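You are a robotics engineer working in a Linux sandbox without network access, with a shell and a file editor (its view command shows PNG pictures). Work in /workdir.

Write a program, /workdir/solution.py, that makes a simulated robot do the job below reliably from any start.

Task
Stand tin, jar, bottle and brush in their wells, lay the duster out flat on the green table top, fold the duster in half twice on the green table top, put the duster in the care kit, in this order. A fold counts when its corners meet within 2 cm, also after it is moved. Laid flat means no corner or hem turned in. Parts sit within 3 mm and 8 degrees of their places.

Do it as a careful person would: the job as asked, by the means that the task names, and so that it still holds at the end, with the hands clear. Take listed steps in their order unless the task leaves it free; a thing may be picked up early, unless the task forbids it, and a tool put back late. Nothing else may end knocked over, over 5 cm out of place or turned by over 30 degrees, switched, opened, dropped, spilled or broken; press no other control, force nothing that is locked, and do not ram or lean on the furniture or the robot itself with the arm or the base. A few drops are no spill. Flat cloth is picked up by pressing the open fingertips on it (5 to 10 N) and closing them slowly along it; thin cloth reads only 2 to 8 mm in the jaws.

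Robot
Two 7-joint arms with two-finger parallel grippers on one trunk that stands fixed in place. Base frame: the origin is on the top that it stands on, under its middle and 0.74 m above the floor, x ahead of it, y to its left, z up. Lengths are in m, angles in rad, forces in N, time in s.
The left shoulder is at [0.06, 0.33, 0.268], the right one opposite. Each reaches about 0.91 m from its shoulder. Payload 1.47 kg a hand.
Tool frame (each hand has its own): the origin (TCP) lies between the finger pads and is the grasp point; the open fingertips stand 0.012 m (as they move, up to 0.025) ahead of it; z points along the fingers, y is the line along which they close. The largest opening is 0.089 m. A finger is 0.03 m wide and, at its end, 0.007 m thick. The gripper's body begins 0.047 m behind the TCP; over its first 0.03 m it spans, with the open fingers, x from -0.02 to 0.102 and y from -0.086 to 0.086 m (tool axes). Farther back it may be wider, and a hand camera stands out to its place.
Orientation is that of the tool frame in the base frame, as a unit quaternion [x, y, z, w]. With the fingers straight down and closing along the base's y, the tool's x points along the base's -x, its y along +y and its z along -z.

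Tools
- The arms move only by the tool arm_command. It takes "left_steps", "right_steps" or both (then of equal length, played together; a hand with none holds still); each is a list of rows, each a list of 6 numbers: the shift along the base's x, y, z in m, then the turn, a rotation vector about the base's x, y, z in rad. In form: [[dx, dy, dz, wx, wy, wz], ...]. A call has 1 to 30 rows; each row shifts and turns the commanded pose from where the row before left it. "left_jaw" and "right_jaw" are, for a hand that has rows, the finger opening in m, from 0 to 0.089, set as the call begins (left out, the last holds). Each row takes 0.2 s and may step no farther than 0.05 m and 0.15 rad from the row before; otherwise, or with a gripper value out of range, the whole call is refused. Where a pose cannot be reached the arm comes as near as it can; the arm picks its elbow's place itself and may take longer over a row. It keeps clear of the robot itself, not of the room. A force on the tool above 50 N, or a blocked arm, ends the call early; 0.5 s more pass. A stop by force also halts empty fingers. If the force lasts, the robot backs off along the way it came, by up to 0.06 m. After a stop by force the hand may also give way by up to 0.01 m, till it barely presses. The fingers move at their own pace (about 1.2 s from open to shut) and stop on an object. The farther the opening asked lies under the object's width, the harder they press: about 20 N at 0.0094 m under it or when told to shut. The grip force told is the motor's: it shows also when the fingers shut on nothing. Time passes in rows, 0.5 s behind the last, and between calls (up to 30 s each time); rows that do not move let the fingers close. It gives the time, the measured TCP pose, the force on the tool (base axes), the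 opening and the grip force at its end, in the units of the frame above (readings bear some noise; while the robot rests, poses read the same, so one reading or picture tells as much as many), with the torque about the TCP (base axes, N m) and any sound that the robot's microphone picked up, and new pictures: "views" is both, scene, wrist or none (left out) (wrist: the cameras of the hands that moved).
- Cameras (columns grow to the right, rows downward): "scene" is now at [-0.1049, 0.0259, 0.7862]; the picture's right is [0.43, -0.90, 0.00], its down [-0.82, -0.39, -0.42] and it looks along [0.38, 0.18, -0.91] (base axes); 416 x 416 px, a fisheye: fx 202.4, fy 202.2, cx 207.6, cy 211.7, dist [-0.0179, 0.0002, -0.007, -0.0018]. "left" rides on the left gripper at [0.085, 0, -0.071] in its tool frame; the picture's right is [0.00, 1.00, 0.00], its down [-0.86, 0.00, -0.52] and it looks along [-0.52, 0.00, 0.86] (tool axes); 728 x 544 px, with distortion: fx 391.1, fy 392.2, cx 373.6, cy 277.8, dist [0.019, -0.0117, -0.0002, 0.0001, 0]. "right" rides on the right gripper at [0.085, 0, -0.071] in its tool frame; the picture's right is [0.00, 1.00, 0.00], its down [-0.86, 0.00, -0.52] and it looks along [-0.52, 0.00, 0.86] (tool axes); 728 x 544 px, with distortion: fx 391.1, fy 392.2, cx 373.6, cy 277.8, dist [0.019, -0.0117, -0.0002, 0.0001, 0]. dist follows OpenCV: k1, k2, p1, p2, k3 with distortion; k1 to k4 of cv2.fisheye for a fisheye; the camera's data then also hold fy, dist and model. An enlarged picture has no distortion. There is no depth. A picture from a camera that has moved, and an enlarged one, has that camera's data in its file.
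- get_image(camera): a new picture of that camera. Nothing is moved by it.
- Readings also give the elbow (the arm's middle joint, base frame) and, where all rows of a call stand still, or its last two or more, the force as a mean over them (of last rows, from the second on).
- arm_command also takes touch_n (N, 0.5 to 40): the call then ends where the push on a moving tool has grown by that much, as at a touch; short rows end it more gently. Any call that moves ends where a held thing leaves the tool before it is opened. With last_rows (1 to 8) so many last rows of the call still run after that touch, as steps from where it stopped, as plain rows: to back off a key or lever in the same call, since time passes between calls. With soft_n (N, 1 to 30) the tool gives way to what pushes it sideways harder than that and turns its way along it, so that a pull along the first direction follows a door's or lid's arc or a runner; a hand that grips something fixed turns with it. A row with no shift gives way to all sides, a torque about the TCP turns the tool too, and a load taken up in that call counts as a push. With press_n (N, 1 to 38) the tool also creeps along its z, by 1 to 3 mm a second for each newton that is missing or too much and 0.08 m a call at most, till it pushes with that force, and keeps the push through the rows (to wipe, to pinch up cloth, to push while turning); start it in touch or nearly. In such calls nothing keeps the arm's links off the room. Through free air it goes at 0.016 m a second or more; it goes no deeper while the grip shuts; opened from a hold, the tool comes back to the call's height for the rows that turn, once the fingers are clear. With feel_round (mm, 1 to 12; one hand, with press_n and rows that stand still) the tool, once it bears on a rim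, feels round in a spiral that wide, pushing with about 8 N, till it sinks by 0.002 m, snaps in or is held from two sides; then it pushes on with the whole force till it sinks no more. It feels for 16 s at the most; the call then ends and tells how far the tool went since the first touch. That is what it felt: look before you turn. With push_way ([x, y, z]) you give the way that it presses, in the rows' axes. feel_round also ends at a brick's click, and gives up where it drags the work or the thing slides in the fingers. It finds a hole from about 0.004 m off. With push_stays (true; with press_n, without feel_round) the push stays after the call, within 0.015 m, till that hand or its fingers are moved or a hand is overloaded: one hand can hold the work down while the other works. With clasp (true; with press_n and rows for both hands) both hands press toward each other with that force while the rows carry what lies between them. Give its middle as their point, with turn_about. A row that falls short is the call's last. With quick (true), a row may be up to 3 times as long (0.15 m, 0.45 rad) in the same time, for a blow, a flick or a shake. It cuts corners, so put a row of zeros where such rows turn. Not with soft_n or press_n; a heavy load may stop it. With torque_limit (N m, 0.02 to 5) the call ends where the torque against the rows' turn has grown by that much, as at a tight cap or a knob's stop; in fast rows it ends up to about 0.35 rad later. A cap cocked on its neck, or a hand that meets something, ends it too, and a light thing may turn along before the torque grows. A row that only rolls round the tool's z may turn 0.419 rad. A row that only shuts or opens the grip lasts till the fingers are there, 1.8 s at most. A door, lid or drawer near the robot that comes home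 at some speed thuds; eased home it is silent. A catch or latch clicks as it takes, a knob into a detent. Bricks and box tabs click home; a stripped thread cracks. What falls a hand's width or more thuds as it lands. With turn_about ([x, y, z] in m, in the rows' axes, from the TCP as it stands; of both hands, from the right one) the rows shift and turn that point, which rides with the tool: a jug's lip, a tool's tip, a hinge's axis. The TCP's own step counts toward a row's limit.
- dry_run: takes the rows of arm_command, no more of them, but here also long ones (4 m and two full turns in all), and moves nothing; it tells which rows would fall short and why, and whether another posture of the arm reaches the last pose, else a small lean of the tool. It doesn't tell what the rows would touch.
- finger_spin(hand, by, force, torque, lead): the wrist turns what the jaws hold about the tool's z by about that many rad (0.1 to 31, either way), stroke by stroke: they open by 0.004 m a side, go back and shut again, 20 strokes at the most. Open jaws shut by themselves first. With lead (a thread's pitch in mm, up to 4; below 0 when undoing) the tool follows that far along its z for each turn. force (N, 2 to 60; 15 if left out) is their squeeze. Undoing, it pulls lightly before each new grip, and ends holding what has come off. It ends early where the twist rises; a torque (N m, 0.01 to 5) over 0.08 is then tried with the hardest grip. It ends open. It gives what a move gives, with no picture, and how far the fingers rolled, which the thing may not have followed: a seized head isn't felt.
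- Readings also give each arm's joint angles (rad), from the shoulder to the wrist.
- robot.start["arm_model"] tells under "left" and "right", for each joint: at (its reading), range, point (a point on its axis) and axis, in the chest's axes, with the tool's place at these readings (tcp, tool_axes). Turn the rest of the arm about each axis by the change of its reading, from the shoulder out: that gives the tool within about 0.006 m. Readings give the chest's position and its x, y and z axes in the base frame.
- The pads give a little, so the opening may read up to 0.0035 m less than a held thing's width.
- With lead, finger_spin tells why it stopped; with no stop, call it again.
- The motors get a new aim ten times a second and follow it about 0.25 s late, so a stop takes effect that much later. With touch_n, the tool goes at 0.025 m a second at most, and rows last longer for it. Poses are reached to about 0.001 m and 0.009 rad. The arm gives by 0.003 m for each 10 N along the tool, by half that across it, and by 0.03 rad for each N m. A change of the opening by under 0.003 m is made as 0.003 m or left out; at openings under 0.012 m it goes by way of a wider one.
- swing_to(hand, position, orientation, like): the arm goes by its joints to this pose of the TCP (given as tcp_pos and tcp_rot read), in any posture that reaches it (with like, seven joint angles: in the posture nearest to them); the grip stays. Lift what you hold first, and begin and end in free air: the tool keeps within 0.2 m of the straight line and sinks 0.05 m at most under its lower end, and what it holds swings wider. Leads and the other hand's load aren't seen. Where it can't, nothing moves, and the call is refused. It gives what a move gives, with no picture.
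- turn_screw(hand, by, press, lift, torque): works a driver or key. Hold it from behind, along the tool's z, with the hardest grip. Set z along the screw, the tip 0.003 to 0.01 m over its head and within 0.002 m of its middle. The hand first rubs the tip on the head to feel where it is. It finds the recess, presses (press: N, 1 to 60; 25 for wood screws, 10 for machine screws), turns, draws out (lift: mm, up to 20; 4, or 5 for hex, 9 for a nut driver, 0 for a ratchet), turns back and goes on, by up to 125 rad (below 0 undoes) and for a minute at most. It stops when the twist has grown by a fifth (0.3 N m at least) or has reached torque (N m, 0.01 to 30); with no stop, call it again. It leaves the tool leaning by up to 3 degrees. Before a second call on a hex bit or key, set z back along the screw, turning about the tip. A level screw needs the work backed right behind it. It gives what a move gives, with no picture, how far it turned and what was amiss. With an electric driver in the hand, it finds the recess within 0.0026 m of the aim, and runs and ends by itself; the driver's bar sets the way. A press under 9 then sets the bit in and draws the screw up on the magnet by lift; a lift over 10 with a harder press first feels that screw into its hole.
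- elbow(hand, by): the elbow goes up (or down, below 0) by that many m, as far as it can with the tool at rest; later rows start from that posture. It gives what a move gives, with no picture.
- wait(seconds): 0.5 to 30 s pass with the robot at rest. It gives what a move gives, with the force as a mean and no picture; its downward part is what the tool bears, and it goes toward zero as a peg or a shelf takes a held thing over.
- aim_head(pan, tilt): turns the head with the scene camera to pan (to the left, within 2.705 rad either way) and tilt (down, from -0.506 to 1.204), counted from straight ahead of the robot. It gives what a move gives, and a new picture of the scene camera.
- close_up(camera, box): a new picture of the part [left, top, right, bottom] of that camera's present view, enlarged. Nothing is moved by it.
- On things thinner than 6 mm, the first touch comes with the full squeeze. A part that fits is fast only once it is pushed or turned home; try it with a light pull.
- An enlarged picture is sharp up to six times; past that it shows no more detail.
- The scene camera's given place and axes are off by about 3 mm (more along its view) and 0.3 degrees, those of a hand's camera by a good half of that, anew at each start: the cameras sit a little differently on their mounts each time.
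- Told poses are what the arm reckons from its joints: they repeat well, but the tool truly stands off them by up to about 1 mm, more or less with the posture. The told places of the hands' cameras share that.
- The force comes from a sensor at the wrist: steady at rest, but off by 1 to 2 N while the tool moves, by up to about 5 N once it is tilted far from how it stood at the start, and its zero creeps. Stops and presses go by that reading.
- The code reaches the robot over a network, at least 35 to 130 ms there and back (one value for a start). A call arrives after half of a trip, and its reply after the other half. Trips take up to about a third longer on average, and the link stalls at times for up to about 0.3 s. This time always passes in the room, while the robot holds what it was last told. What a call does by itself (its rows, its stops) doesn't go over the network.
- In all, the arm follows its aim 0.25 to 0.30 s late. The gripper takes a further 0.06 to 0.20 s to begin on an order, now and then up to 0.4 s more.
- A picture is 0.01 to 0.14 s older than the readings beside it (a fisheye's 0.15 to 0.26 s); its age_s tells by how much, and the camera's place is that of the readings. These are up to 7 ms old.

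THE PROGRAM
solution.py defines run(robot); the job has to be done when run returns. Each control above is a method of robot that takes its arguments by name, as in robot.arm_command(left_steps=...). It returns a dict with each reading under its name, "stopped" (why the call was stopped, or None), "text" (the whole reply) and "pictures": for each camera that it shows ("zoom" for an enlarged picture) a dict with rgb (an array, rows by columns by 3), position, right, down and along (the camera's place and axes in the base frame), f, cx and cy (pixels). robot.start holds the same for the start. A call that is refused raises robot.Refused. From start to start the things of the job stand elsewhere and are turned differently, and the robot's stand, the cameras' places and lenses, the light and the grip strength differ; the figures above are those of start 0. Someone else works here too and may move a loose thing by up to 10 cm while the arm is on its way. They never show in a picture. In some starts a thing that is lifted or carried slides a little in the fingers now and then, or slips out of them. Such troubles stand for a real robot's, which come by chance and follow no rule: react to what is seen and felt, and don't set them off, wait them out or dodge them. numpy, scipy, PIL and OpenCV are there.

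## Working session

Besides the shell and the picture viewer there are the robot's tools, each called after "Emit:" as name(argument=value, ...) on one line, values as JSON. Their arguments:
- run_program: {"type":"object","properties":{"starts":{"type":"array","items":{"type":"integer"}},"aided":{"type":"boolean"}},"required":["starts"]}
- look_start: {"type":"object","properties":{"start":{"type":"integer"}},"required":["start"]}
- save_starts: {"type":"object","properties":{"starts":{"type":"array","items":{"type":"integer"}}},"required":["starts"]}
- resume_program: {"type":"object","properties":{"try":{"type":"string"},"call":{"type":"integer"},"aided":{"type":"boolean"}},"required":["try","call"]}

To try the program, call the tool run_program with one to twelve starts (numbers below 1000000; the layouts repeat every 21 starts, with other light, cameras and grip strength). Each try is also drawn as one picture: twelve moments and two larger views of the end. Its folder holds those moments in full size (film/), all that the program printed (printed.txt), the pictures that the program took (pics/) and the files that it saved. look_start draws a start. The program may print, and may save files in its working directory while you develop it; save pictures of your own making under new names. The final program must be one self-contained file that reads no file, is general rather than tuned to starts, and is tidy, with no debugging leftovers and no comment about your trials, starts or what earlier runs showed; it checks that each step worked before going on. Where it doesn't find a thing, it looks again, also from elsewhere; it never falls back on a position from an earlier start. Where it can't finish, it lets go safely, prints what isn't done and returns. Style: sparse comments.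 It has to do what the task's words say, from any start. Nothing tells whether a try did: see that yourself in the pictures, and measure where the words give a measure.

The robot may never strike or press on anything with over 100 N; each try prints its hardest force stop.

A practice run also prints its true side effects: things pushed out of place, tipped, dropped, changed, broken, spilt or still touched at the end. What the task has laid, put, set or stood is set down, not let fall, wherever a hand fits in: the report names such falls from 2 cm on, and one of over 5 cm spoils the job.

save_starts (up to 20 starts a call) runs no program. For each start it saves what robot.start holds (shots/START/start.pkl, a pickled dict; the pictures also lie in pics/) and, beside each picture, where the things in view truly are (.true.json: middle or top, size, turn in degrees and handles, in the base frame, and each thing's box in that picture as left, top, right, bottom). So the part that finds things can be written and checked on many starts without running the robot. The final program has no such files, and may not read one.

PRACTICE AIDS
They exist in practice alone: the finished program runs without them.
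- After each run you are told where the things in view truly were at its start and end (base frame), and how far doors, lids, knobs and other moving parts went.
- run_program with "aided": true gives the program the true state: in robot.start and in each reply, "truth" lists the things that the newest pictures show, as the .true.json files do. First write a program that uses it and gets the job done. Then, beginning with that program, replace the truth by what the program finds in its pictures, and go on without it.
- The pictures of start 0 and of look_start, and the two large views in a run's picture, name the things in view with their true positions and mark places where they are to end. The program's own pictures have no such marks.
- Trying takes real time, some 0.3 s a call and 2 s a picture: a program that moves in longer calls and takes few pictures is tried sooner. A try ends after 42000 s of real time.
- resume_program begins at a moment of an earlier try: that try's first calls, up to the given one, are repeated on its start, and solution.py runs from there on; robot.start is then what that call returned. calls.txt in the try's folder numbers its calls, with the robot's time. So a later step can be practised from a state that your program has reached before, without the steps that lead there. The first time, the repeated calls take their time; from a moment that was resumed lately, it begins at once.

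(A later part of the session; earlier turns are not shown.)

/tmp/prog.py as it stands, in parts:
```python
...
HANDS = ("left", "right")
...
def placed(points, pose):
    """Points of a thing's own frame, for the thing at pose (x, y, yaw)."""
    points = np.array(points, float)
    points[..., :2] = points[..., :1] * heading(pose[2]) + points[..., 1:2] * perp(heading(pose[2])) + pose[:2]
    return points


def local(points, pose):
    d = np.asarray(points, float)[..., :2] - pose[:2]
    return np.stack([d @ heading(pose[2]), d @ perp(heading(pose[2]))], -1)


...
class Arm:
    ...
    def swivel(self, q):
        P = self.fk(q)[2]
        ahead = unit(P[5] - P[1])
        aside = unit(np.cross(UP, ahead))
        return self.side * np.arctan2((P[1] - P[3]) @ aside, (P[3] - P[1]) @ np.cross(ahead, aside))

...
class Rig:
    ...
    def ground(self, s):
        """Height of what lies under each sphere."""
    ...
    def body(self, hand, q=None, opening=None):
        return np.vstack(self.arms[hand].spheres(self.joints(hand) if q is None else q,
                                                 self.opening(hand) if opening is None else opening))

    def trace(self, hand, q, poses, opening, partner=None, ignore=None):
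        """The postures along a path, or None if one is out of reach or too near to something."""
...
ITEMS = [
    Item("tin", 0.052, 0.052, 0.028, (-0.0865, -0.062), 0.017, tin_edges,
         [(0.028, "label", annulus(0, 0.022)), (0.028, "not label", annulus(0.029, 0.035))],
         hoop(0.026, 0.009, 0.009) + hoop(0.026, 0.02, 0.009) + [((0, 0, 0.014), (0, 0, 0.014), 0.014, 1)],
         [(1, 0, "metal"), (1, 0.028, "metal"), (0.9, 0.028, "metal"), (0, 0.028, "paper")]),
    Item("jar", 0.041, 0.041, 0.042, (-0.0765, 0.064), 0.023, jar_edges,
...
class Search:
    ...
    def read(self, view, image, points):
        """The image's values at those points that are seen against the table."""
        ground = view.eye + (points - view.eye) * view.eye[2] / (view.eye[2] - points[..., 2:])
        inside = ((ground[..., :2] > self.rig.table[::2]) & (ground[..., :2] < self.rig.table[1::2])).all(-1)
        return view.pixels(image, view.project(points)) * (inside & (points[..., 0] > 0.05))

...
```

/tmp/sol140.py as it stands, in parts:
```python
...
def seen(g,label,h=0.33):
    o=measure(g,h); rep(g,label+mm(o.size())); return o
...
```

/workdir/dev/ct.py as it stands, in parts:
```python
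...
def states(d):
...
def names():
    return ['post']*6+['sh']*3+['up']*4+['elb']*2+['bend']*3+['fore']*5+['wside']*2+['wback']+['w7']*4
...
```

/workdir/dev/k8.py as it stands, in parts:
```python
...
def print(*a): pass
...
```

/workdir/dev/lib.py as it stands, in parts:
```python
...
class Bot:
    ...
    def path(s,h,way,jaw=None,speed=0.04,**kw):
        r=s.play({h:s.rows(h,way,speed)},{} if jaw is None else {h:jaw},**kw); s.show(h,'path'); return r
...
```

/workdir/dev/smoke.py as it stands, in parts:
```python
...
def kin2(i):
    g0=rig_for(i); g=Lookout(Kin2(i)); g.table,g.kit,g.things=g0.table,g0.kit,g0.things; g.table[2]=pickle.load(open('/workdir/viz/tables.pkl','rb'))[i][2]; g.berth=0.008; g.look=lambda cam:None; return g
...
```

```bash
cd /workdir && cat > dev/ct2.py <<'EOF'
exec(open('/workdir/dev/ct.py').read().split("\nif __name__")[0])
N=names(); R=[]
for pat in sys.argv[1:]:
  for d in sorted(glob.glob('/workdir/runs/'+pat+'*')):
    if not os.path.exists(d+'/trace.txt'): continue
    g=kin2(int(d.split('start')[-1])%21)
    for s in states(d):
        A,B=(g.body(h,s['q'][h],s['o'][h]) for h in HANDS); D=cdist(A[:,:3],B[:,:3])-A[:,3:]-B[:,3]
        if D[:30,:30].min()<0.05: R.append((d[-12:],s['n'],'leant' in s['msg'],'blocked' in s['msg'],D[:30,:30],s['line'].split('] ')[1][:50],[round(g.arms[h].swivel(s['q'][h]),2) for h in HANDS]))
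pickle.dump(R,open('/tmp/ct2.pkl','wb'))
B=sorted(R,key=lambda r:r[4][15:19,15:19].min()); seen=collections.Counter()
for r in B:
    if r[4][15:19,15:19].min()>0.042: break
    key=(r[0],r[1]//12); seen[key]+=1
    if seen[key]==1 or r[2]: print(r[0],r[1],'LEAN'*r[2],round(r[4][15:19,15:19].min()*1000),np.array(np.unravel_index(r[4][15:19,15:19].argmin(),(4,4)))+15,round(r[4][17,17]*1000),r[5],r[6])
M=np.min([r[4] for r in R if not r[2]],0); print((M[11:,11:]*1000).round().astype(int).clip(0,99))
EOF
python dev/ct2.py 140 141 142 143 144
```

```text
144_start223 402 LEAN 16 [17 18] 21 arm_command {'press_n': 5, 'push_way': [0, 0, -1]} [np.float64(0.78), np.float64(0.81)]
144_start217 924 LEAN 17 [17 18] 20 arm_command {'press_n': 5, 'push_way': [0, 0, -1]} [np.float64(0.75), np.float64(0.77)]
144_start217 922  22 [17 18] 26 arm_command {'press_n': 5, 'push_way': [0, 0, -1]} [np.float64(0.72), np.float64(0.72)]
144_start223 601 LEAN 23 [17 17] 23 arm_command {'press_n': 5, 'push_way': [0, 0, -1]} [np.float64(0.7), np.float64(0.93)]
144_start213 636 LEAN 23 [17 17] 23 arm_command {'press_n': 5, 'push_way': [0, 0, -1]} [np.float64(0.72), np.float64(0.94)]
141_start191 574  24 [17 18] 36 arm_command {'left_jaw': 0.0067, 'press_n': 8.0, ' [np.float64(0.81), np.float64(0.56)]
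140_start171 629  24 [17 17] 24 arm_command {'press_n': 6, 'push_way': [0, 0, -1]} [np.float64(0.67), np.float64(0.71)]
144_start223 579  24 [17 18] 32 arm_command {'press_n': 5, 'push_way': [0, 0, -1]} [np.float64(0.72), np.float64(0.84)]
144_start217 819  28 [17 17] 28 arm_command {'left_jaw': 0.005, 'right_jaw': 0.005 [np.float64(0.72), np.float64(0.7)]
144_start217 137  28 [17 18] 37 arm_command {'left_jaw': 0.005, 'right_jaw': 0.005 [np.float64(0.83), np.float64(0.47)]
144_start226 207  28 [17 18] 43 arm_command {} L n=1 p=[0.3449, 0.2345, 0.0365 [np.float64(0.78), np.float64(0.63)]
140_start171 666  29 [17 16] 36 arm_command {'left_jaw': 0.005, 'right_jaw': 0.005 [np.float64(0.72), np.float64(1.02)]
144_start214 400  29 [17 18] 35 arm_command {'press_n': 5, 'push_way': [0, 0, -1]} [np.float64(0.71), np.float64(0.83)]
144_start213 649  29 [17 17] 29 arm_command {'press_n': 5, 'push_way': [0, 0, -1]} [np.float64(0.68), np.float64(0.82)]
141_start191 583  30 [17 18] 47 arm_command {} L n=18 p=[0.3848, 0.2243, 0.0612 [np.float64(0.92), np.float64(0.55)]
144_start210 469  31 [17 18] 43 arm_command {'press_n': 6, 'push_way': [0, 0, -1]} [np.float64(0.77), np.float64(0.72)]
144_start226 707  31 [17 18] 43 arm_command {'press_n': 5, 'push_way': [0, 0, -1]} [np.float64(0.73), np.float64(0.61)]
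144_start213 634  33 [17 16] 39 arm_command {'press_n': 5, 'push_way': [0, 0, -1]} [np.float64(0.67), np.float64(0.93)]
140_start171 675  34 [17 16] 43 arm_command {'press_n': 6, 'push_way': [0, 0, -1]} [np.float64(0.7), np.float64(1.01)]
144_start223 599  36 [17 16] 39 arm_command {'press_n': 5, 'push_way': [0, 0, -1]} [np.float64(0.64), np.float64(0.91)]
144_start210 705  37 [17 18] 48 arm_command {'press_n': 6, 'push_way': [0, 0, -1]} [np.float64(0.74), np.float64(0.68)]
141_start197 637  38 [17 18] 60 arm_command {'press_n': 6, 'push_way': [0, 0, -1]} [np.float64(0.72), np.float64(0.66)]
140_start176 364  38 [17 18] 63 arm_command {'press_n': 8.0, 'push_way': [0, 0, -1 [np.float64(0.86), np.float64(0.2)]
144_start214 477  39 [17 17] 39 arm_command {'press_n': 5, 'push_way': [0, 0, -1]} [np.float64(0.63), np.float64(0.94)]
141_start197 635  39 [17 18] 60 arm_command {} L n=17 p=[0.3498, 0.2825, 0.0355 [np.float64(0.73), np.float64(0.65)]
140_start177 222  39 [17 18] 55 arm_command {'press_n': 8.0, 'push_way': [0, 0, -1 [np.float64(0.79), np.float64(0.5)]
141_start194 159  39 [17 18] 67 arm_command {'press_n': 8.0, 'push_way': [0, 0, -1 [np.float64(0.91), np.float64(0.17)]
140_start185 204  40 [17 18] 69 arm_command {'press_n': 8.0, 'push_way': [0, 0, -1 [np.float64(0.58), np.float64(-0.01)]
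140_start185 203  40 [17 18] 69 arm_command {'press_n': 8.0, 'push_way': [0, 0, -1 [np.float64(0.58), np.float64(-0.01)]
144_start226 711  40 [17 18] 48 arm_command {'press_n': 5, 'push_way': [0, 0, -1]} [np.float64(0.67), np.float64(0.57)]
140_start171 617  41 [17 16] 50 arm_command {'press_n': 8.0, 'push_way': [0, 0, -1 [np.float64(0.62), np.float64(0.9)]
141_start206 885  41 [17 18] 60 arm_command {'press_n': 6, 'push_way': [0, 0, -1]} [np.float64(0.76), np.float64(0.65)]
144_start200 400  41 [17 17] 41 arm_command {'press_n': 5, 'push_way': [0, 0, -1]} [np.float64(0.62), np.float64(0.92)]
140_start178 832  42 [18 17] 43 arm_command {'press_n': 8.0, 'push_way': [0, 0, -1 [np.float64(0.61), np.float64(0.75)]
[[99 99 99 99 99 82 76 92 89 96 99 99 99 99 99 99 99 99 99]
 [99 99 99 99 59 54 45 74 75 86 94 99 99 99 99 99 99 99 99]
 [99 99 99 99 99 95 87 99 99 99 99 99 99 99 99 99 99 99 99]
 [99 99 99 99 99 99 99 99 99 99 99 99 99 99 99 99 99 99 99]
 [99 99 99 99 99 99 99 96 99 99 99 99 99 99 99 99 99 99 99]
 [99 99 99 99 76 73 67 59 69 83 99 93 88 99 79 98 99 99 99]
 [99 99 99 99 39 29 24 22 33 46 53 48 49 82 33 66 83 97 99]
 [99 99 99 99 75 57 42 29 27 34 48 49 22 44 34 38 45 58 79]
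 [99 99 99 99 99 89 60 48 32 30 43 54 22 26 40 19 28 38 57]
 [99 99 99 99 99 99 79 63 55 36 35 45 37 18 31 14 20 36 51]
 [99 99 99 99 99 99 96 70 58 59 41 40 66 23 22 19 24 40 63]
 [99 99 99 99 99 99 99 88 64 52 58 46 83 48 28 25 35 52 74]
 [99 99 99 99 99 99 99 95 89 71 65 74 71 37 58 34 49 64 81]
 [99 99 99 99 99 99 99 99 99 99 99 93 99 75 74 68 72 85 99]
 [99 99 99 99 99 99 99 72 46 36 44 29 67 44 12  7 17 36 62]
 [99 99 99 99 99 99 99 74 49 36 33 33 61 81 16 18 18 30 52]
 [99 99 99 99 99 99 99 99 76 59 50 43 80 89 25 43 32 33 45]
 [99 99 99 99 99 99 99 99 99 87 74 61 99 99 45 63 49 44 49]
 [99 99 99 99 99 99 99 99 99 99 99 86 99 99 71 87 66 52 48]]
```

```bash
cd /workdir && cat src/55_toppled.py; sed -n 150,204p runs/144_start219/trace.txt | grep -v "^      q" | cut -c1-200 | tail -30; sed -n 250,330p runs/144_start219/trace.txt | grep -v "^      q" | cut -c1-170
```

```text
LEAST_COVER = 0.00022


class Search:
    """Finds an item however it lies, by how well its coloured surface covers several views."""

    def __init__(self, rig, item, views):
        feet = [np.r_[at(spot, 0.01), 0.075] for spot in [arm.shoulder for arm in rig.arms.values()] + [TRUNK[0]]]
        self.hidden = [s for name, spheres in rig.things.items() if name != item.name for s in spheres] + feet
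        self.rig, self.item = rig, item
        self.sights = [self.contrasts(view) for view in views]
        self.pose = self.best()

    def contrasts(self, view):
        """For each of the item's colours: above zero where it stands out, below zero where table, kit or cloth show instead."""
        def hull(points):
            outline = cv2.convexHull(view.project(placed(points, self.rig.kit)).clip(-3000, 3000).astype(np.int32))
            return cv2.fillConvexPoly(np.zeros_like(view.clear), outline, 1.0)

        view = view.behind(self.hidden)
        rim, tray = (rounded_box(half, 0.005, 0.0, 0.03)[0][:, :2] for half in (KIT_HALF + 0.003, TRAY_HALF - 0.004))
        kit = hull(np.vstack([at(rim, 0.0), at(rim, KIT_TOP)]))
        walls = kit - hull(at(tray + TRAY, TRAY_FLOOR)) * hull(at(tray + TRAY, KIT_TOP))
        cloth = ndimage.uniform_filter(view.colour("orange") * view.colour("not amber"), int(0.05 * view.focal[0] / view.eye[2]))
        places = {"table": 1.0, "warm": cloth > 0.12, "cream": kit, "well": kit, "leather": walls}
        usual = np.max([where * view.colour(name) for name, where in places.items()], 0)
        return view, {colour: (view.colour(colour) - usual) * view.clear for colour, _, _ in self.item.skin}

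    def read(self, view, image, points):
        """The image's values at those points that are seen against the table."""
        ground = view.eye + (points - view.eye) * view.eye[2] / (view.eye[2] - points[..., 2:])
        inside = ((ground[..., :2] > self.rig.table[::2]) & (ground[..., :2] < self.rig.table[1::2])).all(-1)
        return view.pixels(image, view.project(points)) * (inside & (points[..., 0] > 0.05))

    def cover(self, middles, turns, sights):
        """For each pose, the area that agrees less the area that does not, as a mean over the views."""
        total, lowest = 0.0, 1.0
        for colour, points, areas in self.item.skin:
            world, normals = (points - self.item.middle) @ turns.transpose(0, 2, 1) + middles[:, None], areas @ turns.transpose(0, 2, 1)
            lowest = np.minimum(lowest, world[..., 2].min(1))
            # Bare metal mirrors the table unless it faces up.
            normals *= (colour != "metal") | (unit(normals)[..., 2:] > 0.4)
            for view, maps in sights:
                shown = (normals @ unit(view.eye - middles)[..., None])[..., 0]
                values = np.zeros(shown.shape)
                values[shown > 0] = self.read(view, maps[colour], world[shown > 0])
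                total += (shown * values).sum(1)
        return total / len(sights) + 0.1 * np.minimum(lowest, 0)

    def climb(self, middles, turns, spreads):
        """The best middle and turn that random steps reach from any of these, and its cover."""
        rows = np.arange(len(middles))
        for spread in spreads:
            steps = self.rig.chance.normal(0, spread, (len(rows), 14, 6)) * np.linspace(0, 1, 14)[:, None]
            middles = middles[:, None] + steps[..., :3]
            turns = Rotation.from_rotvec(40 * steps[..., 3:].reshape(-1, 3)).as_matrix().reshape(-1, 14, 3, 3) @ turns[:, None]
            covers = self.cover(middles.reshape(-1, 3), turns.reshape(-1, 3, 3), self.sights).reshape(-1, 14)
            middles, turns = middles[rows, covers.argmax(1)], turns[rows, covers.argmax(1)]
        best = covers.max(1).argmax()
        return middles[[best]], turns[[best]], covers.max()

    def refine(self, middle, turn):
        return self.climb(middle.repeat(4, 0), turn.repeat(4, 0), np.geomspace(0.003, 0.0005, 20))

    def best(self):
        grid = self.rig.table_grid(0.004)
        heat = sum(self.read(view, np.max(list(maps.values()), 0), at(grid, 0.025)) for view, maps in self.sights)
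        heat = ndimage.gaussian_filter(heat, 3)
        peaks = heat == ndimage.maximum_filter(heat, 11)
        spots = grid[peaks][np.argsort(-heat[peaks])[:4]]
        middles = at(spots, 0.025)[:, None] + self.rig.chance.normal(0, 0.007, (len(spots), 800, 3))
        turns = Rotation.from_quat(self.rig.chance.normal(size=(800, 4))).as_matrix()
        keep = np.array([np.argsort(-self.cover(some, turns, self.sights))[:24] for some in middles])
        middles, turns = np.vstack([some[k] for some, k in zip(middles, keep)]), turns[keep.ravel()]
        middle, turn, cover = self.refine(*self.climb(middles, turns, np.geomspace(0.012, 0.002, 12))[:2])
        return (middle[0] - turn[0] @ self.item.middle, turn[0]) if cover > LEAST_COVER else None

    def confirm(self, view):
        """By how much a near view moves the item, or None if that does not show it there."""
        before, near = self.pose[0] + self.pose[1] @ self.item.middle, [self.contrasts(view)]
        self.sights += 3 * near
        middle, turn, _ = self.refine(before[None], self.pose[1][None])
        print('err confirm', ((middle[0] - before) * 1000).round(1), self.cover(middle, turn, near) * 1e6)
        return at(middle[0] - before, 0.0) if self.cover(middle, turn, near) > LEAST_COVER and norm(middle - before) < 0.008 else None


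[80 t=None 152s] get_image {'camera': 'right'}
[81 t=123.4 154s] arm_command {'right_jaw': 0.024} R n=1 p=[0.1517, -0.0862, 0.0575] F=[0.4, -0.3, 0.7] o=0.0328/22.6
[82 t=None 155s] get_image {'camera': 'right'}
## took bottle right 1.21 0.0 0.056
[83 t=128.0 160s] arm_command {} R n=26 p=[0.3345, -0.3543, 0.0963] F=[0.8, 0.1, 0.3] o=0.0215/0.0
      > stopped in row 18 (right hand): the held thing left the tool; the commanded pose is now the measured one
[84 t=129.3 161s] arm_command {} R n=3 p=[0.3341, -0.3545, 0.1499] F=[0.2, 0.1, 0.2] o=0.0249/0.0
## the bottle slipped from the fingers
[85 t=132.2 162s] arm_command {} R n=11 p=[0.3295, -0.1997, 0.4206] F=[0.6, -0.1, -0.1] o=0.0249/0.1
[86 t=None 163s] get_image {'camera': 'right'}
[87 t=135.1 169s] arm_command {} R n=4 p=[0.3695, -0.2008, 0.3608] F=[0.1, -0.1, 0.1] o=0.0249/0.2
[88 t=None 170s] get_image {'camera': 'right'}
[89 t=137.6 172s] arm_command {} R n=6 p=[0.2697, -0.0595, 0.3303] F=[0.9, -0.4, 0.1] o=0.0249/0.0
[90 t=None 173s] get_image {'camera': 'right'}
[91 t=141.0 176s] arm_command {} R n=8 p=[0.3001, -0.3596, 0.3004] F=[0.5, -0.6, 0.1] o=0.0249/0.0
[92 t=None 177s] get_image {'camera': 'right'}
[93 t=143.7 179s] arm_command {} R n=4 p=[0.3299, -0.3855, 0.3307] F=[0.3, -0.2, 0.3] o=0.0249/0.0
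[94 t=144.8 179s] arm_command {} L n=2 p=[0.3602, 0.2001, 0.3802] F=[0.8, -0.5, 0.3] o=0.0887/0.0
[95 t=None 180s] get_image {'camera': 'left'}
[96 t=146.2 182s] arm_command {} L n=2 p=[0.3602, 0.2405, 0.3302] F=[0.5, -0.4, 0.3] o=0.0887/0.2
[97 t=148.9 183s] arm_command {} R n=10 p=[0.4508, -0.2007, 0.2997] F=[0.3, -0.3, 0.2] o=0.0249/0.1
[98 t=None 184s] get_image {'camera': 'right'}
[99 t=153.7 188s] arm_command {} R n=19 p=[0.3992, -0.2507, 0.2988] F=[0.5, -0.5, -0.1] o=0.0249/0.1
[100 t=None 189s] get_image {'camera': 'right'}
## mend n= 100
[101 t=156.8 191s] arm_command {} R n=10 p=[0.3302, -0.2005, 0.4194] F=[0.5, -0.3, -0.4] o=0.0249/0.0
[102 t=None 192s] get_image {'camera': 'right'}
[103 t=158.5 193s] arm_command {} R n=4 p=[0.3698, -0.2003, 0.3601] F=[0.3, -0.7, 0.0] o=0.0249/0.2
[104 t=None 194s] get_image {'camera': 'right'}
[105 t=160.6 195s] arm_command {} R n=6 p=[0.2703, -0.0592, 0.3299] F=[0.7, 0.4, -0.1] o=0.0249/0.0
[129 t=None 258s] get_image {'camera': 'right'}
[130 t=212.4 261s] arm_command {} R n=6 p=[0.2691, -0.0603, 0.3299] F=[0.5, -0.6, -0.3] o=0.0235/0.0
[131 t=None 261s] get_image {'camera': 'right'}
[132 t=215.2 263s] arm_command {} R n=8 p=[0.2995, -0.3613, 0.3005] F=[1.0, -0.5, 0.1] o=0.0235/0.1
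[133 t=None 264s] get_image {'camera': 'right'}
[134 t=217.2 267s] arm_command {} R n=4 p=[0.4132, -0.4031, 0.2512] F=[0.9, -0.4, 0.3] o=0.0235/0.1
[135 t=219.6 269s] swing_to {} R n=0 p=[0.3306, -0.3849, 0.3292] F=[0.1, -0.2, 0.1] o=0.0235/0.0
[136 t=220.4 270s] arm_command {} R n=1 p=[0.3295, -0.3845, 0.3306] F=[0.6, -0.2, -0.1] o=0.0235/0.1
[137 t=221.6 270s] arm_command {} L n=2 p=[0.3599, 0.2005, 0.3804] F=[-0.2, -0.5, 0.2] o=0.0887/0.1
[138 t=None 271s] get_image {'camera': 'left'}
[139 t=223.0 273s] arm_command {} L n=2 p=[0.3598, 0.2399, 0.3303] F=[0.0, -0.3, 0.6] o=0.0887/0.0
[140 t=226.5 274s] arm_command {} R n=10 p=[0.4498, -0.2012, 0.2998] F=[0.4, -0.3, 0.2] o=0.0235/0.1
[141 t=None 275s] get_image {'camera': 'right'}
[142 t=231.3 279s] swing_to {} R n=0 p=[0.3999, -0.2508, 0.3007] F=[0.4, -0.3, 0.2] o=0.0235/0.1
[143 t=232.2 280s] arm_command {} R n=1 p=[0.4002, -0.2501, 0.2991] F=[0.7, -0.3, 0.0] o=0.0235/0.0
[144 t=None 281s] get_image {'camera': 'right'}
## mend n= 144
[145 t=235.3 284s] arm_command {} R n=10 p=[0.3299, -0.2003, 0.4201] F=[0.2, -0.2, 0.0] o=0.0235/0.0
[146 t=None 285s] get_image {'camera': 'right'}
[147 t=236.9 286s] arm_command {} R n=4 p=[0.3695, -0.1996, 0.3599] F=[0.4, -0.4, 0.5] o=0.0235/0.2
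[148 t=None 287s] get_image {'camera': 'right'}
[149 t=239.1 288s] arm_command {} R n=6 p=[0.2699, -0.0592, 0.329] F=[0.0, -0.4, 0.3] o=0.0235/0.1
[150 t=None 289s] get_image {'camera': 'right'}
[151 t=242.4 291s] arm_command {} R n=8 p=[0.3006, -0.3587, 0.2995] F=[0.4, -0.4, 0.3] o=0.0235/0.0
[152 t=None 292s] get_image {'camera': 'right'}
[153 t=244.1 293s] arm_command {} R n=4 p=[0.3309, -0.3841, 0.33] F=[0.4, -0.4, 0.1] o=0.0235/0.0
[154 t=245.2 294s] arm_command {} L n=2 p=[0.3602, 0.2, 0.3802] F=[1.1, -0.9, -0.2] o=0.0887/0.0
[155 t=None 295s] get_image {'camera': 'left'}
[156 t=246.5 296s] arm_command {} L n=2 p=[0.3599, 0.24, 0.3302] F=[0.0, -0.6, 0.2] o=0.0887/0.1
[157 t=250.0 298s] arm_command {} R n=10 p=[0.45, -0.2004, 0.2999] F=[0.7, -0.1, 0.0] o=0.0235/0.1
[158 t=None 299s] get_image {'camera': 'right'}
[159 t=254.7 302s] arm_command {} R n=19 p=[0.3996, -0.2503, 0.2999] F=[0.7, -0.3, 0.1] o=0.0235/0.1
[160 t=None 302s] get_image {'camera': 'right'}
## err search [318.  -8.  17.] [ 0.37 -0.93 -0.  ]
[161 t=262.6 313s] arm_command {'right_jaw': 0.052} R n=8 p=[0.3344, -0.05, 0.1076] F=[0.7, -0.2, 0.1] o=0.0516/0.1
[162 t=None 314s] get_image {'camera': 'right'}
## err confirm [-0.7 -0.   0.1] [2095.3796]
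[163 t=264.4 316s] arm_command {} R n=1 p=[0.3339, -0.0502, 0.0821] F=[0.6, 0.2, 0.3] o=0.0516/0.1
[164 t=267.1 318s] arm_command {'touch_n': 4} R n=10 p=[0.3347, -0.0497, 0.0317] F=[0.8, -0.6, 0.5] o=0.0516/0.0
[165 t=268.6 319s] arm_command {'right_jaw': 0.024} R n=1 p=[0.3346, -0.0498, 0.0318] F=[1.4, -0.6, 0.9] o=0.0328/22.5
[166 t=274.7 325s] arm_command {} R n=27 p=[0.2744, -0.0296, 0.0899] F=[0.5, -0.4, 0.1] o=0.0328/23.0
[167 t=278.8 329s] arm_command {'touch_n': 3} R n=18 p=[0.2753, -0.0296, 0.0448] F=[0.6, -0.4, 0.9] o=0.0328/22.6
      > stopped in row 17 (right hand): touch
[168 t=280.0 330s] arm_command {'right_jaw': 0.048} R n=1 p=[0.2754, -0.0297, 0.0447] F=[0.6, -0.6, 0.6] o=0.0476/0.1
[169 t=282.9 332s] arm_command {} R n=7 p=[0.2753, -0.0288, 0.0999] F=[0.3, -0.4, 0.4] o=0.0476/0.0
[170 t=283.8 332s] arm_command {} R n=1 p=[0.2756, -0.0299, 0.1349] F=[0.7, -0.5, 0.9] o=0.0476/0.1
[171 t=286.5 334s] arm_command {} R n=10 p=[0.3297, -0.2, 0.4201] F=[1.0, -0.6, -0.1] o=0.0476/0.0
[172 t=None 335s] get_image {'camera': 'right'}
## mend n= 172
[173 t=288.7 337s] arm_command {} R n=1 p=[0.3297, -0.1999, 0.4199] F=[0.5, -0.2, 0.0] o=0.0476/0.0
[174 t=None 338s] get_image {'camera': 'right'}
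```

```bash
cd /workdir && cat src/60_items.py; cat > /tmp/a.py <<'EOF'
exec(open('/workdir/dev/ct.py').read().split("\nif __name__")[0])
N=names(); d='/workdir/runs/144_start219'; g=kin2(219%21); print(g.kit,g.table)
for it in ITEMS: print(it.name,placed(it.well,g.kit))
for s in states(d):
    if s['n'] in (122,123,167):
        B=g.body('right',s['q']['right'],0.03); print(s['n'],g.arms['right'].swivel(s['q']['right']))
        for i in range(17,30): print('  ',N[i],B[i].round(3),round(B[i,2]-B[i,3],3),g.ground(B)[i],local(B[i],g.kit).round(3))
EOF
python /tmp/a.py
```

```text
# ---------------------------------------------------------------- standing the items in their wells

ROOMY = np.array([0.32, -0.04])


def grasp_pose(item, pose, yaw, pitch):
    R = down(yaw, pitch)
    tip = pose[0] + max(item.tip - 0.004 * abs(pitch), 0.016) * UP
    return tip - tip_length(item.width) * R[:, 2], R


def hover_over(item, grasp):
    return grasp[0] + max(0.075, item.height + 0.005) * UP, grasp[1]


def hidden(rig, item, grasp):
    """Whether another thing stands between the hand's camera and the item."""
    sight_line = beads((grasp[0] + grasp[1] @ LENS, rig.poses[item.name][0] + item.height * UP, 0.012, 8))
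    return any(gap(sight_line, spheres) < 0 for name, spheres in rig.things.items() if name != item.name)


def grasps(rig, item, hand, pitch):
    """Ways (yaw, opening) to take the item at this pitch, the roomiest first."""
    pose, found = rig.poses[item.name], []
    bearing = rig.arms[hand].bearing(pose[0])
    yaws = bearing + np.arange(-7, 8) * 0.3 if item.round else angle_of(pose[1][:, 0]) + np.array([0, np.pi])
    for yaw, spare in itertools.product(yaws, (0.022, 0.012)):
        grasp = grasp_pose(item, pose, yaw, pitch)
        for q in rig.postures(hand, *grasp, item.width + spare, ignore=item.name):
            if rig.trace(hand, q, line(grasp, hover_over(item, grasp)), item.width + spare, ignore=item.name):
                room = min(rig.room(hand, q, item.width + spare + 0.01, ignore=item.name), 0.004)
                cost = 0.001 * abs(wrap(yaw - bearing)) + 0.008 * hidden(rig, item, grasp) + rig.chance.uniform(0, 0.001)
                found.append((room + 0.5 * spare - cost, yaw, item.width + spare))
                break
    return [way[1:] for way in sorted(found, reverse=True)]


def follow_item(rig, item, hand, pose):
    p, R, share, _ = fit_edges(rig.look(hand), item.edges, *pose, [0.004, 0.004, 0.004, 0.005, 0.005, 0.05])
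    return (p, R) if share > 0.45 else None


def take(rig, item, hand, yaw, pitch, jaw):
    """Close the fingers on the item; gives its pose in the tool's frame."""
    def reachable(q):
        return rig.trace(hand, q, line(hover, grasp), jaw, ignore=item.name) is not None

    grasp = grasp_pose(item, rig.poses[item.name], yaw, pitch)
    hover = hover_over(item, grasp)
    if not rig.travel(hand, *hover, jaw, reachable):
        return None
    before, view = rig.poses[item.name], rig.look(hand)
    pose = rig.find(view, item, plan_grid(before[0][:2], 0.15, 0.002))
    if pose is None:
        raise Retry(f"the {item.name} is not where it was")
    turn = 0.0 if item.round else wrap(2 * (angle_of(pose[1][:, 0]) - yaw)) / 2
    if norm(pose[0] - before[0]) > 0.015 or abs(turn) > 0.2:
        raise Retry(f"the {item.name} has moved")
    rig.note(item, pose)
    grasp = grasp_pose(item, pose, yaw + turn, pitch)
    over = grasp[0] + (item.height - item.tip + 0.02) * UP
    rig.move(hand, over, grasp[1])
    stopped = rig.move(hand, *grasp, step=0.005, touch_n=5)["stopped"]
    if not stopped and not rig.arrived(hand, *grasp, 0.003):
        rig.move(hand, *hover, step=0.02)
        return None
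    seen = follow_item(rig, item, hand, pose) or (hidden(rig, item, grasp) or item.name in rig.doubted) and pose
    if stopped or not seen or abs((seen[0] - rig.pose(hand)[0]) @ grasp[1][:, 1]) > 0.007:
        rig.doubted.add(item.name)
        rig.move(hand, *hover, step=0.02)
        raise Retry(f"the {item.name} is not between the fingers")
    rig.set_jaws({hand: item.width - 0.01})
    if not holds(rig, item, hand):
        let_go(rig, item, hand, 0.02)
        raise Retry(f"the {item.name} is not gripped squarely")
    seen = follow_item(rig, item, hand, seen) or seen
    rig.forget(item)
    return compose(inverse(rig.pose(hand)), seen)


def holds(rig, item, hand):
    return item.narrowest - 0.004 < rig.opening(hand) < item.width + 0.002 and rig.state[hand + "_finger_force"] > 5


def let_go(rig, item, hand, spare):
    rig.set_jaws({hand: min(0.089, max(item.width, rig.opening(hand)) + spare)})
    rig.shift(hand, (item.height - item.tip + 0.004) * UP, step=0.008)
    rig.shift(hand, max(0.135 - rig.pose(hand)[0][2], 0.03) * UP)


def obstacles(rig, item):
    cloth = np.c_[at(rig.cloth, 0.03), np.full(len(rig.cloth), 0.02)]
    return np.vstack([s for name, s in rig.things.items() if name != item.name] + [TRUNK, cloth])


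def carry_path(rig, item, hand, grip, goal):
    """A low way for the held item to a tool pose where it stands; the way ends above that pose."""
    start, q, others = rig.pose(hand), rig.joints(hand), obstacles(rig, item)
    foot, goal_foot = compose(start, grip)[0], compose(goal, grip)[0]
    ahead = at(goal[0] - start[0], 0.0)
    aside, opening = np.cross(UP, unit(ahead)), item.width + 0.004
    bends = [(0.5, 0.0)] + [(t, s * d) for d in (0.05, 0.1, 0.15) for t in (0.5, 0.85, 0.15, 1.15) for s in (-1, 1)]
    for height, long_way, (t, shift) in itertools.product((0.006, 0.038, 0.048, 0.064, 0.108), (False, True), bends):
        rise, end = start[0] + max(height - foot[2], 0) * UP, goal[0] + (height - goal_foot[2]) * UP
        level = line((rise, start[1]), (end, goal[1]), step=0.02, turn=0.1, long_way=long_way)
        level = line((rise, start[1]), (end, goal[1]), step=(norm(ahead) + 1e-3) / (len(level) + 14 * abs(shift) / 0.15),
                     turn=0.1, long_way=long_way)
        s = np.arange(1, len(level) + 1) / len(level)
        bend = (shift * aside + (t - 0.5) * ahead * (shift != 0)) * (4 * s * (1 - s))[:, None]
        level = [(p + b, R) for (p, R), b in zip(level, bend)]
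        loads = [item.spheres(*compose(pose, grip)) for pose in level]
        if all(gap(load, others) > 0.005 and rig.ground(load + [0, 0, 0, 0.01]).max() < height - 0.003 for load in loads):
            path = line(start, (rise, start[1]), step=0.012) + level
            postures = rig.trace(hand, q, path, opening, ignore=item.name)
            if postures and rig.trace(hand, postures[-1], line(level[-1], goal, step=0.02), opening, ignore=item.name):
                return path
    return None


def well_poses(rig, item, grip, hand):
    """Tool poses that stand the held item in its well, the roomiest first."""
    found, well = [], placed(item.well, rig.kit)
    tool = inverse(grip)
    for quarter in range(0, 4, 1 if item.round else 2):
        yaw = rig.kit[2] + quarter * np.pi / 2
        if item.round:
            yaw -= angle_of(perp(tool[1][:2, 1]))
        goal = compose(upright(well, yaw, WELL_FLOOR), tool)
        for q in rig.postures(hand, *goal, item.width + 0.004, ignore=item.name):
            fingers = hand_spheres(*goal, item.width + 0.004)
            room = min([gap(fingers, s) for name, s in rig.things.items() if name != item.name] + [0.012])
            across = abs(goal[1][:2, 1] @ heading(rig.kit[2]))
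            turn = abs(wrap(angle_of(goal[1][:, 0]) - rig.arms[hand].bearing(well)))
            found.append((room + 0.01 * across * (item.name == "tin") - 0.001 * turn, goal))
            break
    return [goal for _, goal in sorted(found, key=lambda entry: -entry[0])]


def free_poses(rig, item, grip, hand, near):
    """Tool poses that stand the held item on a free spot where the right hand can take it from above."""
    spots = rig.table_grid(0.02).reshape(-1, 2)
    x0, x1, y0, y1 = rig.table
    room = np.minimum(cdist(spots, obstacles(rig, item)[:, :2]).min(1), (np.abs(local(spots, rig.kit)) - KIT_HALF).max(1) + 0.01)
    reach = np.linalg.norm(spots - rig.arms["right"].shoulder[:2], axis=1)
    usable = (room > 0.045) & (reach > 0.25) & (reach < 0.5) & (spots[:, 0] > 0.13) & (spots[:, 0] < x1 - 0.05) \
        & (spots[:, 1] > y0 + 0.05)
    cost = np.linalg.norm(spots - near[:2], axis=1) - 6 * np.minimum(room, 0.08)
    arm, tool = rig.arms[hand], inverse(grip)
    for spot in spots[usable][np.argsort(cost[usable])][:72:6]:
        for offset in (0.0, 0.6, -0.6, 1.2, -1.2, 1.8, -1.8):
            goal = compose(upright(spot, arm.bearing(spot) + offset - angle_of(-perp(-tool[1][:2, 1]))), tool)
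            if next(rig.postures(hand, *goal, item.width + 0.016, ignore=item.name), None) is not None:
                yield goal


def carry(rig, item, hand, grip, goals):
    for goal in goals:
        path = carry_path(rig, item, hand, grip, goal)
        if path:
            rig.glide({hand: path})
            if not holds(rig, item, hand):
                rig.move(hand, at(rig.pose(hand)[0], 0.15), step=0.02)
                raise Retry(f"the {item.name} slipped from the fingers")
            return rig.arrived(hand, *path[-1])
    return False


def set_down(rig, item, hand, grip):
    rig.shift(hand, -(compose(rig.pose(hand), grip)[0][2] + 0.008) * UP, step=0.003, touch_n=3)
    let_go(rig, item, hand, 0.014)


def sight(rig, item, hand, grip):
    """From one picture, the kit's pose and the held item's pose in the tool's frame, where it may have slid."""
    view, tool = rig.look(hand), rig.pose(hand)
    fit = fit_edges(view, item.edges, *compose(tool, grip), [0.001, 0.0004, 0.001, 0.004, 0.02, 0.002], (5, 3, 2), tool[1])
    if fit[2] < 0.8:
        for tilt, drop, aside in itertools.product((0.0, 0.15, -0.15), (0.0, 0.007), (0.0, 0.007, -0.007)):
            guess = compose(tool, compose((np.array([aside, 0, drop]), turned([0, tilt, 0])), grip))
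            wide = fit_edges(view, item.edges, *guess, [0.005, 0.0005, 0.005, 0.004, 0.1, 0.002], (16, 8, 4, 2), tool[1])
            if wide[2] > fit[2] + 0.1 and wide[3] > fit[3]:
                fit = wide
    if fit[2] > 0.5:
        grip = compose(inverse(tool), fit[:2])
    print('   share', round(fit[2], 2), fit[3], (grip[0] * 1000).round(1), 'err ')
    rig.things[item.name] = item.spheres(*compose(tool, grip))
    kit = rig.fit_kit(view)
    rig.forget(item)
    return kit, grip


def insert(rig, item, hand, grip):
    """Line the held item up with its well by sight and lower it in. False if the kit is not under the hand."""
    for nudge in [np.zeros(2)] * 2 + [0.0008 * heading(a) for a in (1.6, 4.7, 0, 3.1)]:
        for height in (0.033, 0.029, 0.027, 0.027, 0.027):
            kit, grip = sight(rig, item, hand, grip)
            if not holds(rig, item, hand):
                raise Retry(f"the {item.name} slipped from the fingers")
            if kit is None:
                return False
            foot, R = compose(inverse(kit), compose(rig.pose(hand), grip))
            print(item.name, 'err', ((foot - at(item.well, 0)) * 1000).round(2), 'lean', round(lean(R), 4), round(angle_of(R[:, 0]), 3))
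            if norm(foot[:2] - item.well) > 0.012:
                return False
            yaw = angle_of(R[:, 0]) if item.round else np.pi * round(angle_of(R[:, 0]) / np.pi)
            aim = compose(compose(kit, upright(item.well + nudge, yaw, height)), inverse(grip))
            if height < 0.028 and foot[2] < 0.03 and norm(foot[:2] - item.well - nudge) < 0.0005 and lean(R) < 0.015:
                break
            rig.move(hand, *aim, step=0.004)
        top = rig.pose(hand)[0][2]
        rig.move(hand, aim[0] - (height - WELL_FLOOR + 0.004) * UP, aim[1], step=0.002, touch_n=4)
        depth = compose(inverse(kit), compose(rig.pose(hand), grip))[0][2]
        print('depth', round(depth, 4), rig.force(hand))
        if depth < WELL_FLOOR + 0.0025:
            return True
        rig.move(hand, at(rig.pose(hand)[0], top + 0.007), step=0.004)
    return False


def seated(rig, item, view):
    """Whether this view shows the item down in its well, rather than on top of the insert."""
    def edges(eye):
        return [edge for edge in item.edges(eye) if (edge.points[:, 2] > INSERT_TOP - WELL_FLOOR).all()]

    rig.filled.add(item.name)
    rig.note(item, upright(placed(item.well, rig.kit), rig.kit[2], WELL_FLOOR))
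    kit = rig.fit_kit(view)
    play = 0.0007 if kit else 0.002
    low, high = (fit_edges(view, edges, *compose(kit or upright(rig.kit, rig.kit[2]), upright(item.well, 0.0, z)),
                           [play, play, play, 0.01, 0.01, 0.02], (6, 4, 3)) for z in (WELL_FLOOR, INSERT_TOP))
    if low[2] > max(0.5, high[2]) and lean(low[1]) < 0.08:
        return True
    rig.filled.remove(item.name)
    return False


def pick(rig, item):
    for hand, pitches in (("right", (0.0, -0.15, -0.3, -0.45, -0.6, 0.2)), ("left", (0.0, 0.25, -0.25, 0.5))):
        if hand == "left":
            rig.park("right")
        for pitch in pitches:
            for yaw, jaw in grasps(rig, item, hand, pitch)[:3]:
                taken = take(rig, item, hand, yaw, pitch, jaw)
                if taken:
                    print('took', item.name, hand, round(yaw, 2), pitch, round(jaw, 3))
                    return hand, pitch, taken
    raise Retry(f"no way to take the {item.name}")


def turning_grasps(rig, item, pose, quarters):
    """Ways (item, its pose, tool pose) to take a toppled item and turn it till it is so many quarter turns from upright.
    The item is given in the frame that is upright then, and with its width between the fingers."""
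    roll, tip = angle_of(perp(pose[1][2, :2])), turned([quarters * np.pi / 2, 0, 0])
    R, height = turned((roll if item.round else np.pi * round(roll / np.pi)) * UP) @ tip, (item.height, item.width)[quarters % 2]
    change = item.middle - height / 2 * R[:, 2], R
    pose, sides, found = compose(pose, change), (item.length, item.width + item.height - height), []
    for turn, pitch in itertools.product(np.arange(0, 6.2, np.pi / (8 if item.round else 2)), np.arange(-0.6, 1.1, 0.2)):
        across, held = pose[1] @ at(heading(turn), 0.0), copy.copy(item)
        held.width = item.width if item.round and quarters != 1 else np.abs(heading(turn)) @ sides
        held.narrowest, held.beads = sides[np.abs(heading(turn)).argmax()], item.spheres(*inverse(change))
        yaw = angle_of(perp(across[:2]))
        R = turned(-across[2] * at(heading(yaw), 0.0)) @ down(yaw, pitch)
        last = np.arctan2(pose[1][:, 2] @ R[:, 0], -pose[1][:, 2] @ R[:, 2])
        if abs(across[2]) < 0.35 and -0.8 < last < 1.4 and held.width < 0.08:
            tips = pose[0] + np.clip(height / 2 + 0.007 * abs(last), 0.018, 0.038) * pose[1][:, 2] + 0.008 * R[:, 2]
            tips[2] = max(tips[2], 0.004 + 0.015 * abs(R[2, 0]))
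            cost = 3 * abs(across[2]) + sum(v * v * (1 if v > 0 else 3) for v in (pitch, last)) + 50 * (held.width - held.narrowest)
            found.append((cost + rig.chance.uniform(0, 0.2), held, pose, (tips - tip_length(held.width) * R[:, 2], R)))
    return [way[1:] for way in sorted(found, key=lambda way: way[0])]


def turning_path(rig, item, hand, q, start, grip):
    """A way from a tool pose that lifts the held item and turns it upright over a free spot, or None."""
    others = obstacles(rig, item)
    for goal in free_poses(rig, item, grip, hand, (start[0][:2] + ROOMY) / 2):
        for rise, long_way in itertools.product((0.022, 0.046), (False, True)):
            top = start[0] + rise * UP, start[1]
            turn = line(top, (goal[0] + rise * UP, goal[1]), step=0.02, turn=0.1, long_way=long_way)
            load = np.vstack([item.spheres(*compose(pose, grip)) for pose in turn])
            if gap(load, others) > 0.004 and (load[:, 2] - load[:, 3] - rig.ground(load)).min() > 0.007:
                path = line(start, top, step=0.01) + turn
                if rig.trace(hand, q, path + line(path[-1], goal, step=0.02), item.width + 0.004, ignore=item.name):
                    return path
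    return None


def turn_up(rig, hand, search, spare, item, pose, grasp):
    """Take a toppled item with the tool at this pose and stand it up. False if the hand cannot."""
    def suits(q):
        postures = rig.trace(hand, q, line(hover, grasp, step=0.01), jaw, ignore=item.name)
        return bool(postures and rig.trace(hand, postures[-1], path, item.width + 0.004, ignore=item.name))

    jaw, hover, grip = min(item.width + spare, 0.089), (grasp[0] + 0.075 * UP, grasp[1]), compose(inverse(grasp), pose)
    posture = next(rig.postures(hand, *grasp, jaw, ignore=item.name), None)
    path = posture is not None and turning_path(rig, item, hand, posture, grasp, grip)
    if not path or not rig.travel(hand, *hover, jaw, suits):
        return False
    shift = search.confirm(rig.look(hand))
    if shift is None:
        raise Retry(f"the {item.name} has moved")
    rig.move(hand, grasp[0] + shift + 0.05 * UP)
    if rig.move(hand, grasp[0] + shift, step=0.005, touch_n=4)["stopped"]:
        rig.shift(hand, 0.0015 * UP)
    if rig.pose(hand)[0][2] < grasp[0][2] + 0.007:
        rig.set_jaws({hand: item.narrowest - 0.01})
    rig.forget(item)
    if holds(rig, item, hand):
        rig.glide({hand: path})
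    if not holds(rig, item, hand):
        let_go(rig, item, hand, 0.014)
        raise Retry(f"the {item.name} is not between the fingers")
    set_down(rig, item, hand, grip)
    return True


def mend(rig, item):
    """Look for the item however it lies, and stand it up if it has toppled. False if it had not."""
    search = Search(rig, item, [rig.outlook(*outlook) for outlook in OUTLOOKS])
    if search.pose is None:
        raise Retry(f"the {item.name} is not in sight")
    rig.note(item, search.pose)
    print('err search', (search.pose[0] * 1000).round(), search.pose[1][:, 2].round(2))
    if search.pose[1][2, 2] > 0.97:
        return False
    for spare, quarters, hand in itertools.product((0.018, 0.006), range(3), HANDS[::-1]):
        rig.park(other(hand))
        if any(turn_up(rig, hand, search, spare, *way) for way in turning_grasps(rig, item, search.pose, quarters)):
            return True
    raise Retry(f"no way to stand the {item.name} up")


def stand_once(rig, item, wary):
    missing = rig.survey([item])
    if "kit" in missing:
        raise Retry("the kit is not in sight")
    if (missing or wary) and mend(rig, item):
        return False
    if norm(local(rig.poses[item.name][0], rig.kit) - item.well) < 0.006:
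        over = placed(item.well + [0.03, 0], rig.kit)
        if seated(rig, item, rig.outlook("right", at(over, 0.17), down(rig.arms["right"].bearing(over)))):
            return True
    if "right" not in rig.mounts:
        rig.calibrate("right", placed(INSERT / 2, rig.kit))
    hand, pitch, grip = pick(rig, item)
    try:
        for _ in range(3 if hand == "right" and abs(pitch) < 0.25 else 0):
            if not carry(rig, item, hand, grip, well_poses(rig, item, grip, hand)):
                break
            if insert(rig, item, hand, grip):
                let_go(rig, item, hand, 0.004)
                return seated(rig, item, rig.look(hand))
    finally:
        if holds(rig, item, hand):
            carry(rig, item, hand, grip, free_poses(rig, item, grip, hand, rig.pose(hand)[0]))
            set_down(rig, item, hand, grip)
    return False


def stand(rig, item):
    for attempt in range(16):
        try:
            if rig.eased(0.005 * (attempt > 1), stand_once, rig, item, attempt > 0 and attempt % 2 == 0):
                return
        except Retry as trouble:
            print(trouble)
    raise GiveUp(f"the {item.name} is not in its well")


[ 0.459  -0.22    1.4835] [-0.09   0.6   -0.455  0.48 ]
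tin [ 0.5132 -0.3116]
jar [ 0.3886 -0.2906]
bottle [ 0.3826 -0.3363]
brush [ 0.4494 -0.318 ]
122 -1.5015553046639525
   bend [ 0.293 -0.51   0.184  0.045] 0.139 0.0 [-0.303  0.14 ]
   fore [ 0.295 -0.452  0.169  0.044] 0.125 0.0 [-0.245  0.144]
   fore [ 0.296 -0.403  0.156  0.044] 0.112 0.03 [-0.197  0.146]
   fore [ 0.298 -0.355  0.144  0.044] 0.1 0.03 [-0.149  0.149]
   fore [ 0.299 -0.307  0.131  0.044] 0.087 0.03 [-0.1    0.152]
   fore [ 0.3   -0.259  0.118  0.044] 0.074 0.0 [-0.052  0.155]
   wside [ 0.326 -0.337  0.138  0.04 ] 0.098 0.03 [-0.128  0.123]
   wside [ 0.346 -0.26   0.117  0.04 ] 0.077 0.03 [-0.05   0.109]
   wback [ 0.277 -0.258  0.118  0.04 ] 0.078 0.0 [-0.053  0.178]
   w7 [ 0.303 -0.222  0.185  0.041] 0.144 0.0 [-0.016  0.155]
   w7 [ 0.304 -0.189  0.171  0.041] 0.13 0.0 [0.018 0.157]
   w7 [ 0.305 -0.155  0.156  0.041] 0.115 0.0 [0.051 0.159]
   w7 [ 0.306 -0.121  0.142  0.041] 0.101 0.0 [0.085 0.161]
123 -1.5527200311763214
   bend [ 0.288 -0.508  0.153  0.045] 0.108 0.0 [-0.302  0.145]
   fore [ 0.29  -0.45   0.138  0.044] 0.094 0.0 [-0.244  0.148]
   fore [ 0.292 -0.402  0.125  0.044] 0.081 0.03 [-0.196  0.151]
   fore [ 0.294 -0.353  0.112  0.044] 0.068 0.03 [-0.147  0.153]
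   fore [ 0.295 -0.305  0.1    0.044] 0.056 0.0 [-0.099  0.155]
   fore [ 0.297 -0.257  0.087  0.044] 0.043 0.0 [-0.051  0.158]
   wside [ 0.322 -0.335  0.106  0.04 ] 0.066 0.03 [-0.127  0.126]
   wside [ 0.343 -0.259  0.085  0.04 ] 0.045 0.03 [-0.049  0.112]
   wback [ 0.274 -0.256  0.088  0.04 ] 0.048 0.0 [-0.052  0.181]
   w7 [ 0.301 -0.221  0.155  0.041] 0.114 0.0 [-0.015  0.157]
   w7 [ 0.302 -0.187  0.141  0.041] 0.1 0.0 [0.019 0.159]
   w7 [ 0.303 -0.154  0.127  0.041] 0.086 0.0 [0.053 0.161]
   w7 [ 0.304 -0.12   0.113  0.041] 0.072 0.0 [0.086 0.163]
167 -0.03332874036356882
   bend [ 0.095 -0.13   0.468  0.045] 0.423 0.0 [0.057 0.37 ]
   fore [ 0.094 -0.124  0.409  0.044] 0.365 0.0 [0.064 0.372]
   fore [ 0.093 -0.118  0.359  0.044] 0.315 0.0 [0.07  0.373]
   fore [ 0.092 -0.113  0.309  0.044] 0.265 0.0 [0.075 0.375]
   fore [ 0.092 -0.107  0.26   0.044] 0.216 0.0 [0.081 0.376]
   fore [ 0.091 -0.101  0.21   0.044] 0.166 0.0 [0.086 0.377]
   wside [ 0.085 -0.084  0.293  0.04 ] 0.253 0.0 [0.103 0.385]
   wside [ 0.078 -0.057  0.215  0.04 ] 0.175 0.0 [0.129 0.393]
   wback [ 0.097 -0.123  0.208  0.04 ] 0.168 0.0 [0.065 0.369]
   w7 [ 0.066 -0.1    0.138  0.041] 0.097 0.0 [0.086 0.402]
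   w7 [ 0.098 -0.089  0.124  0.041] 0.083 0.0 [0.099 0.371]
   w7 [ 0.13  -0.078  0.109  0.041] 0.068 0.0 [0.112 0.34 ]
   w7 [ 0.162 -0.068  0.095  0.041] 0.054 0.0 [0.126 0.309]
```

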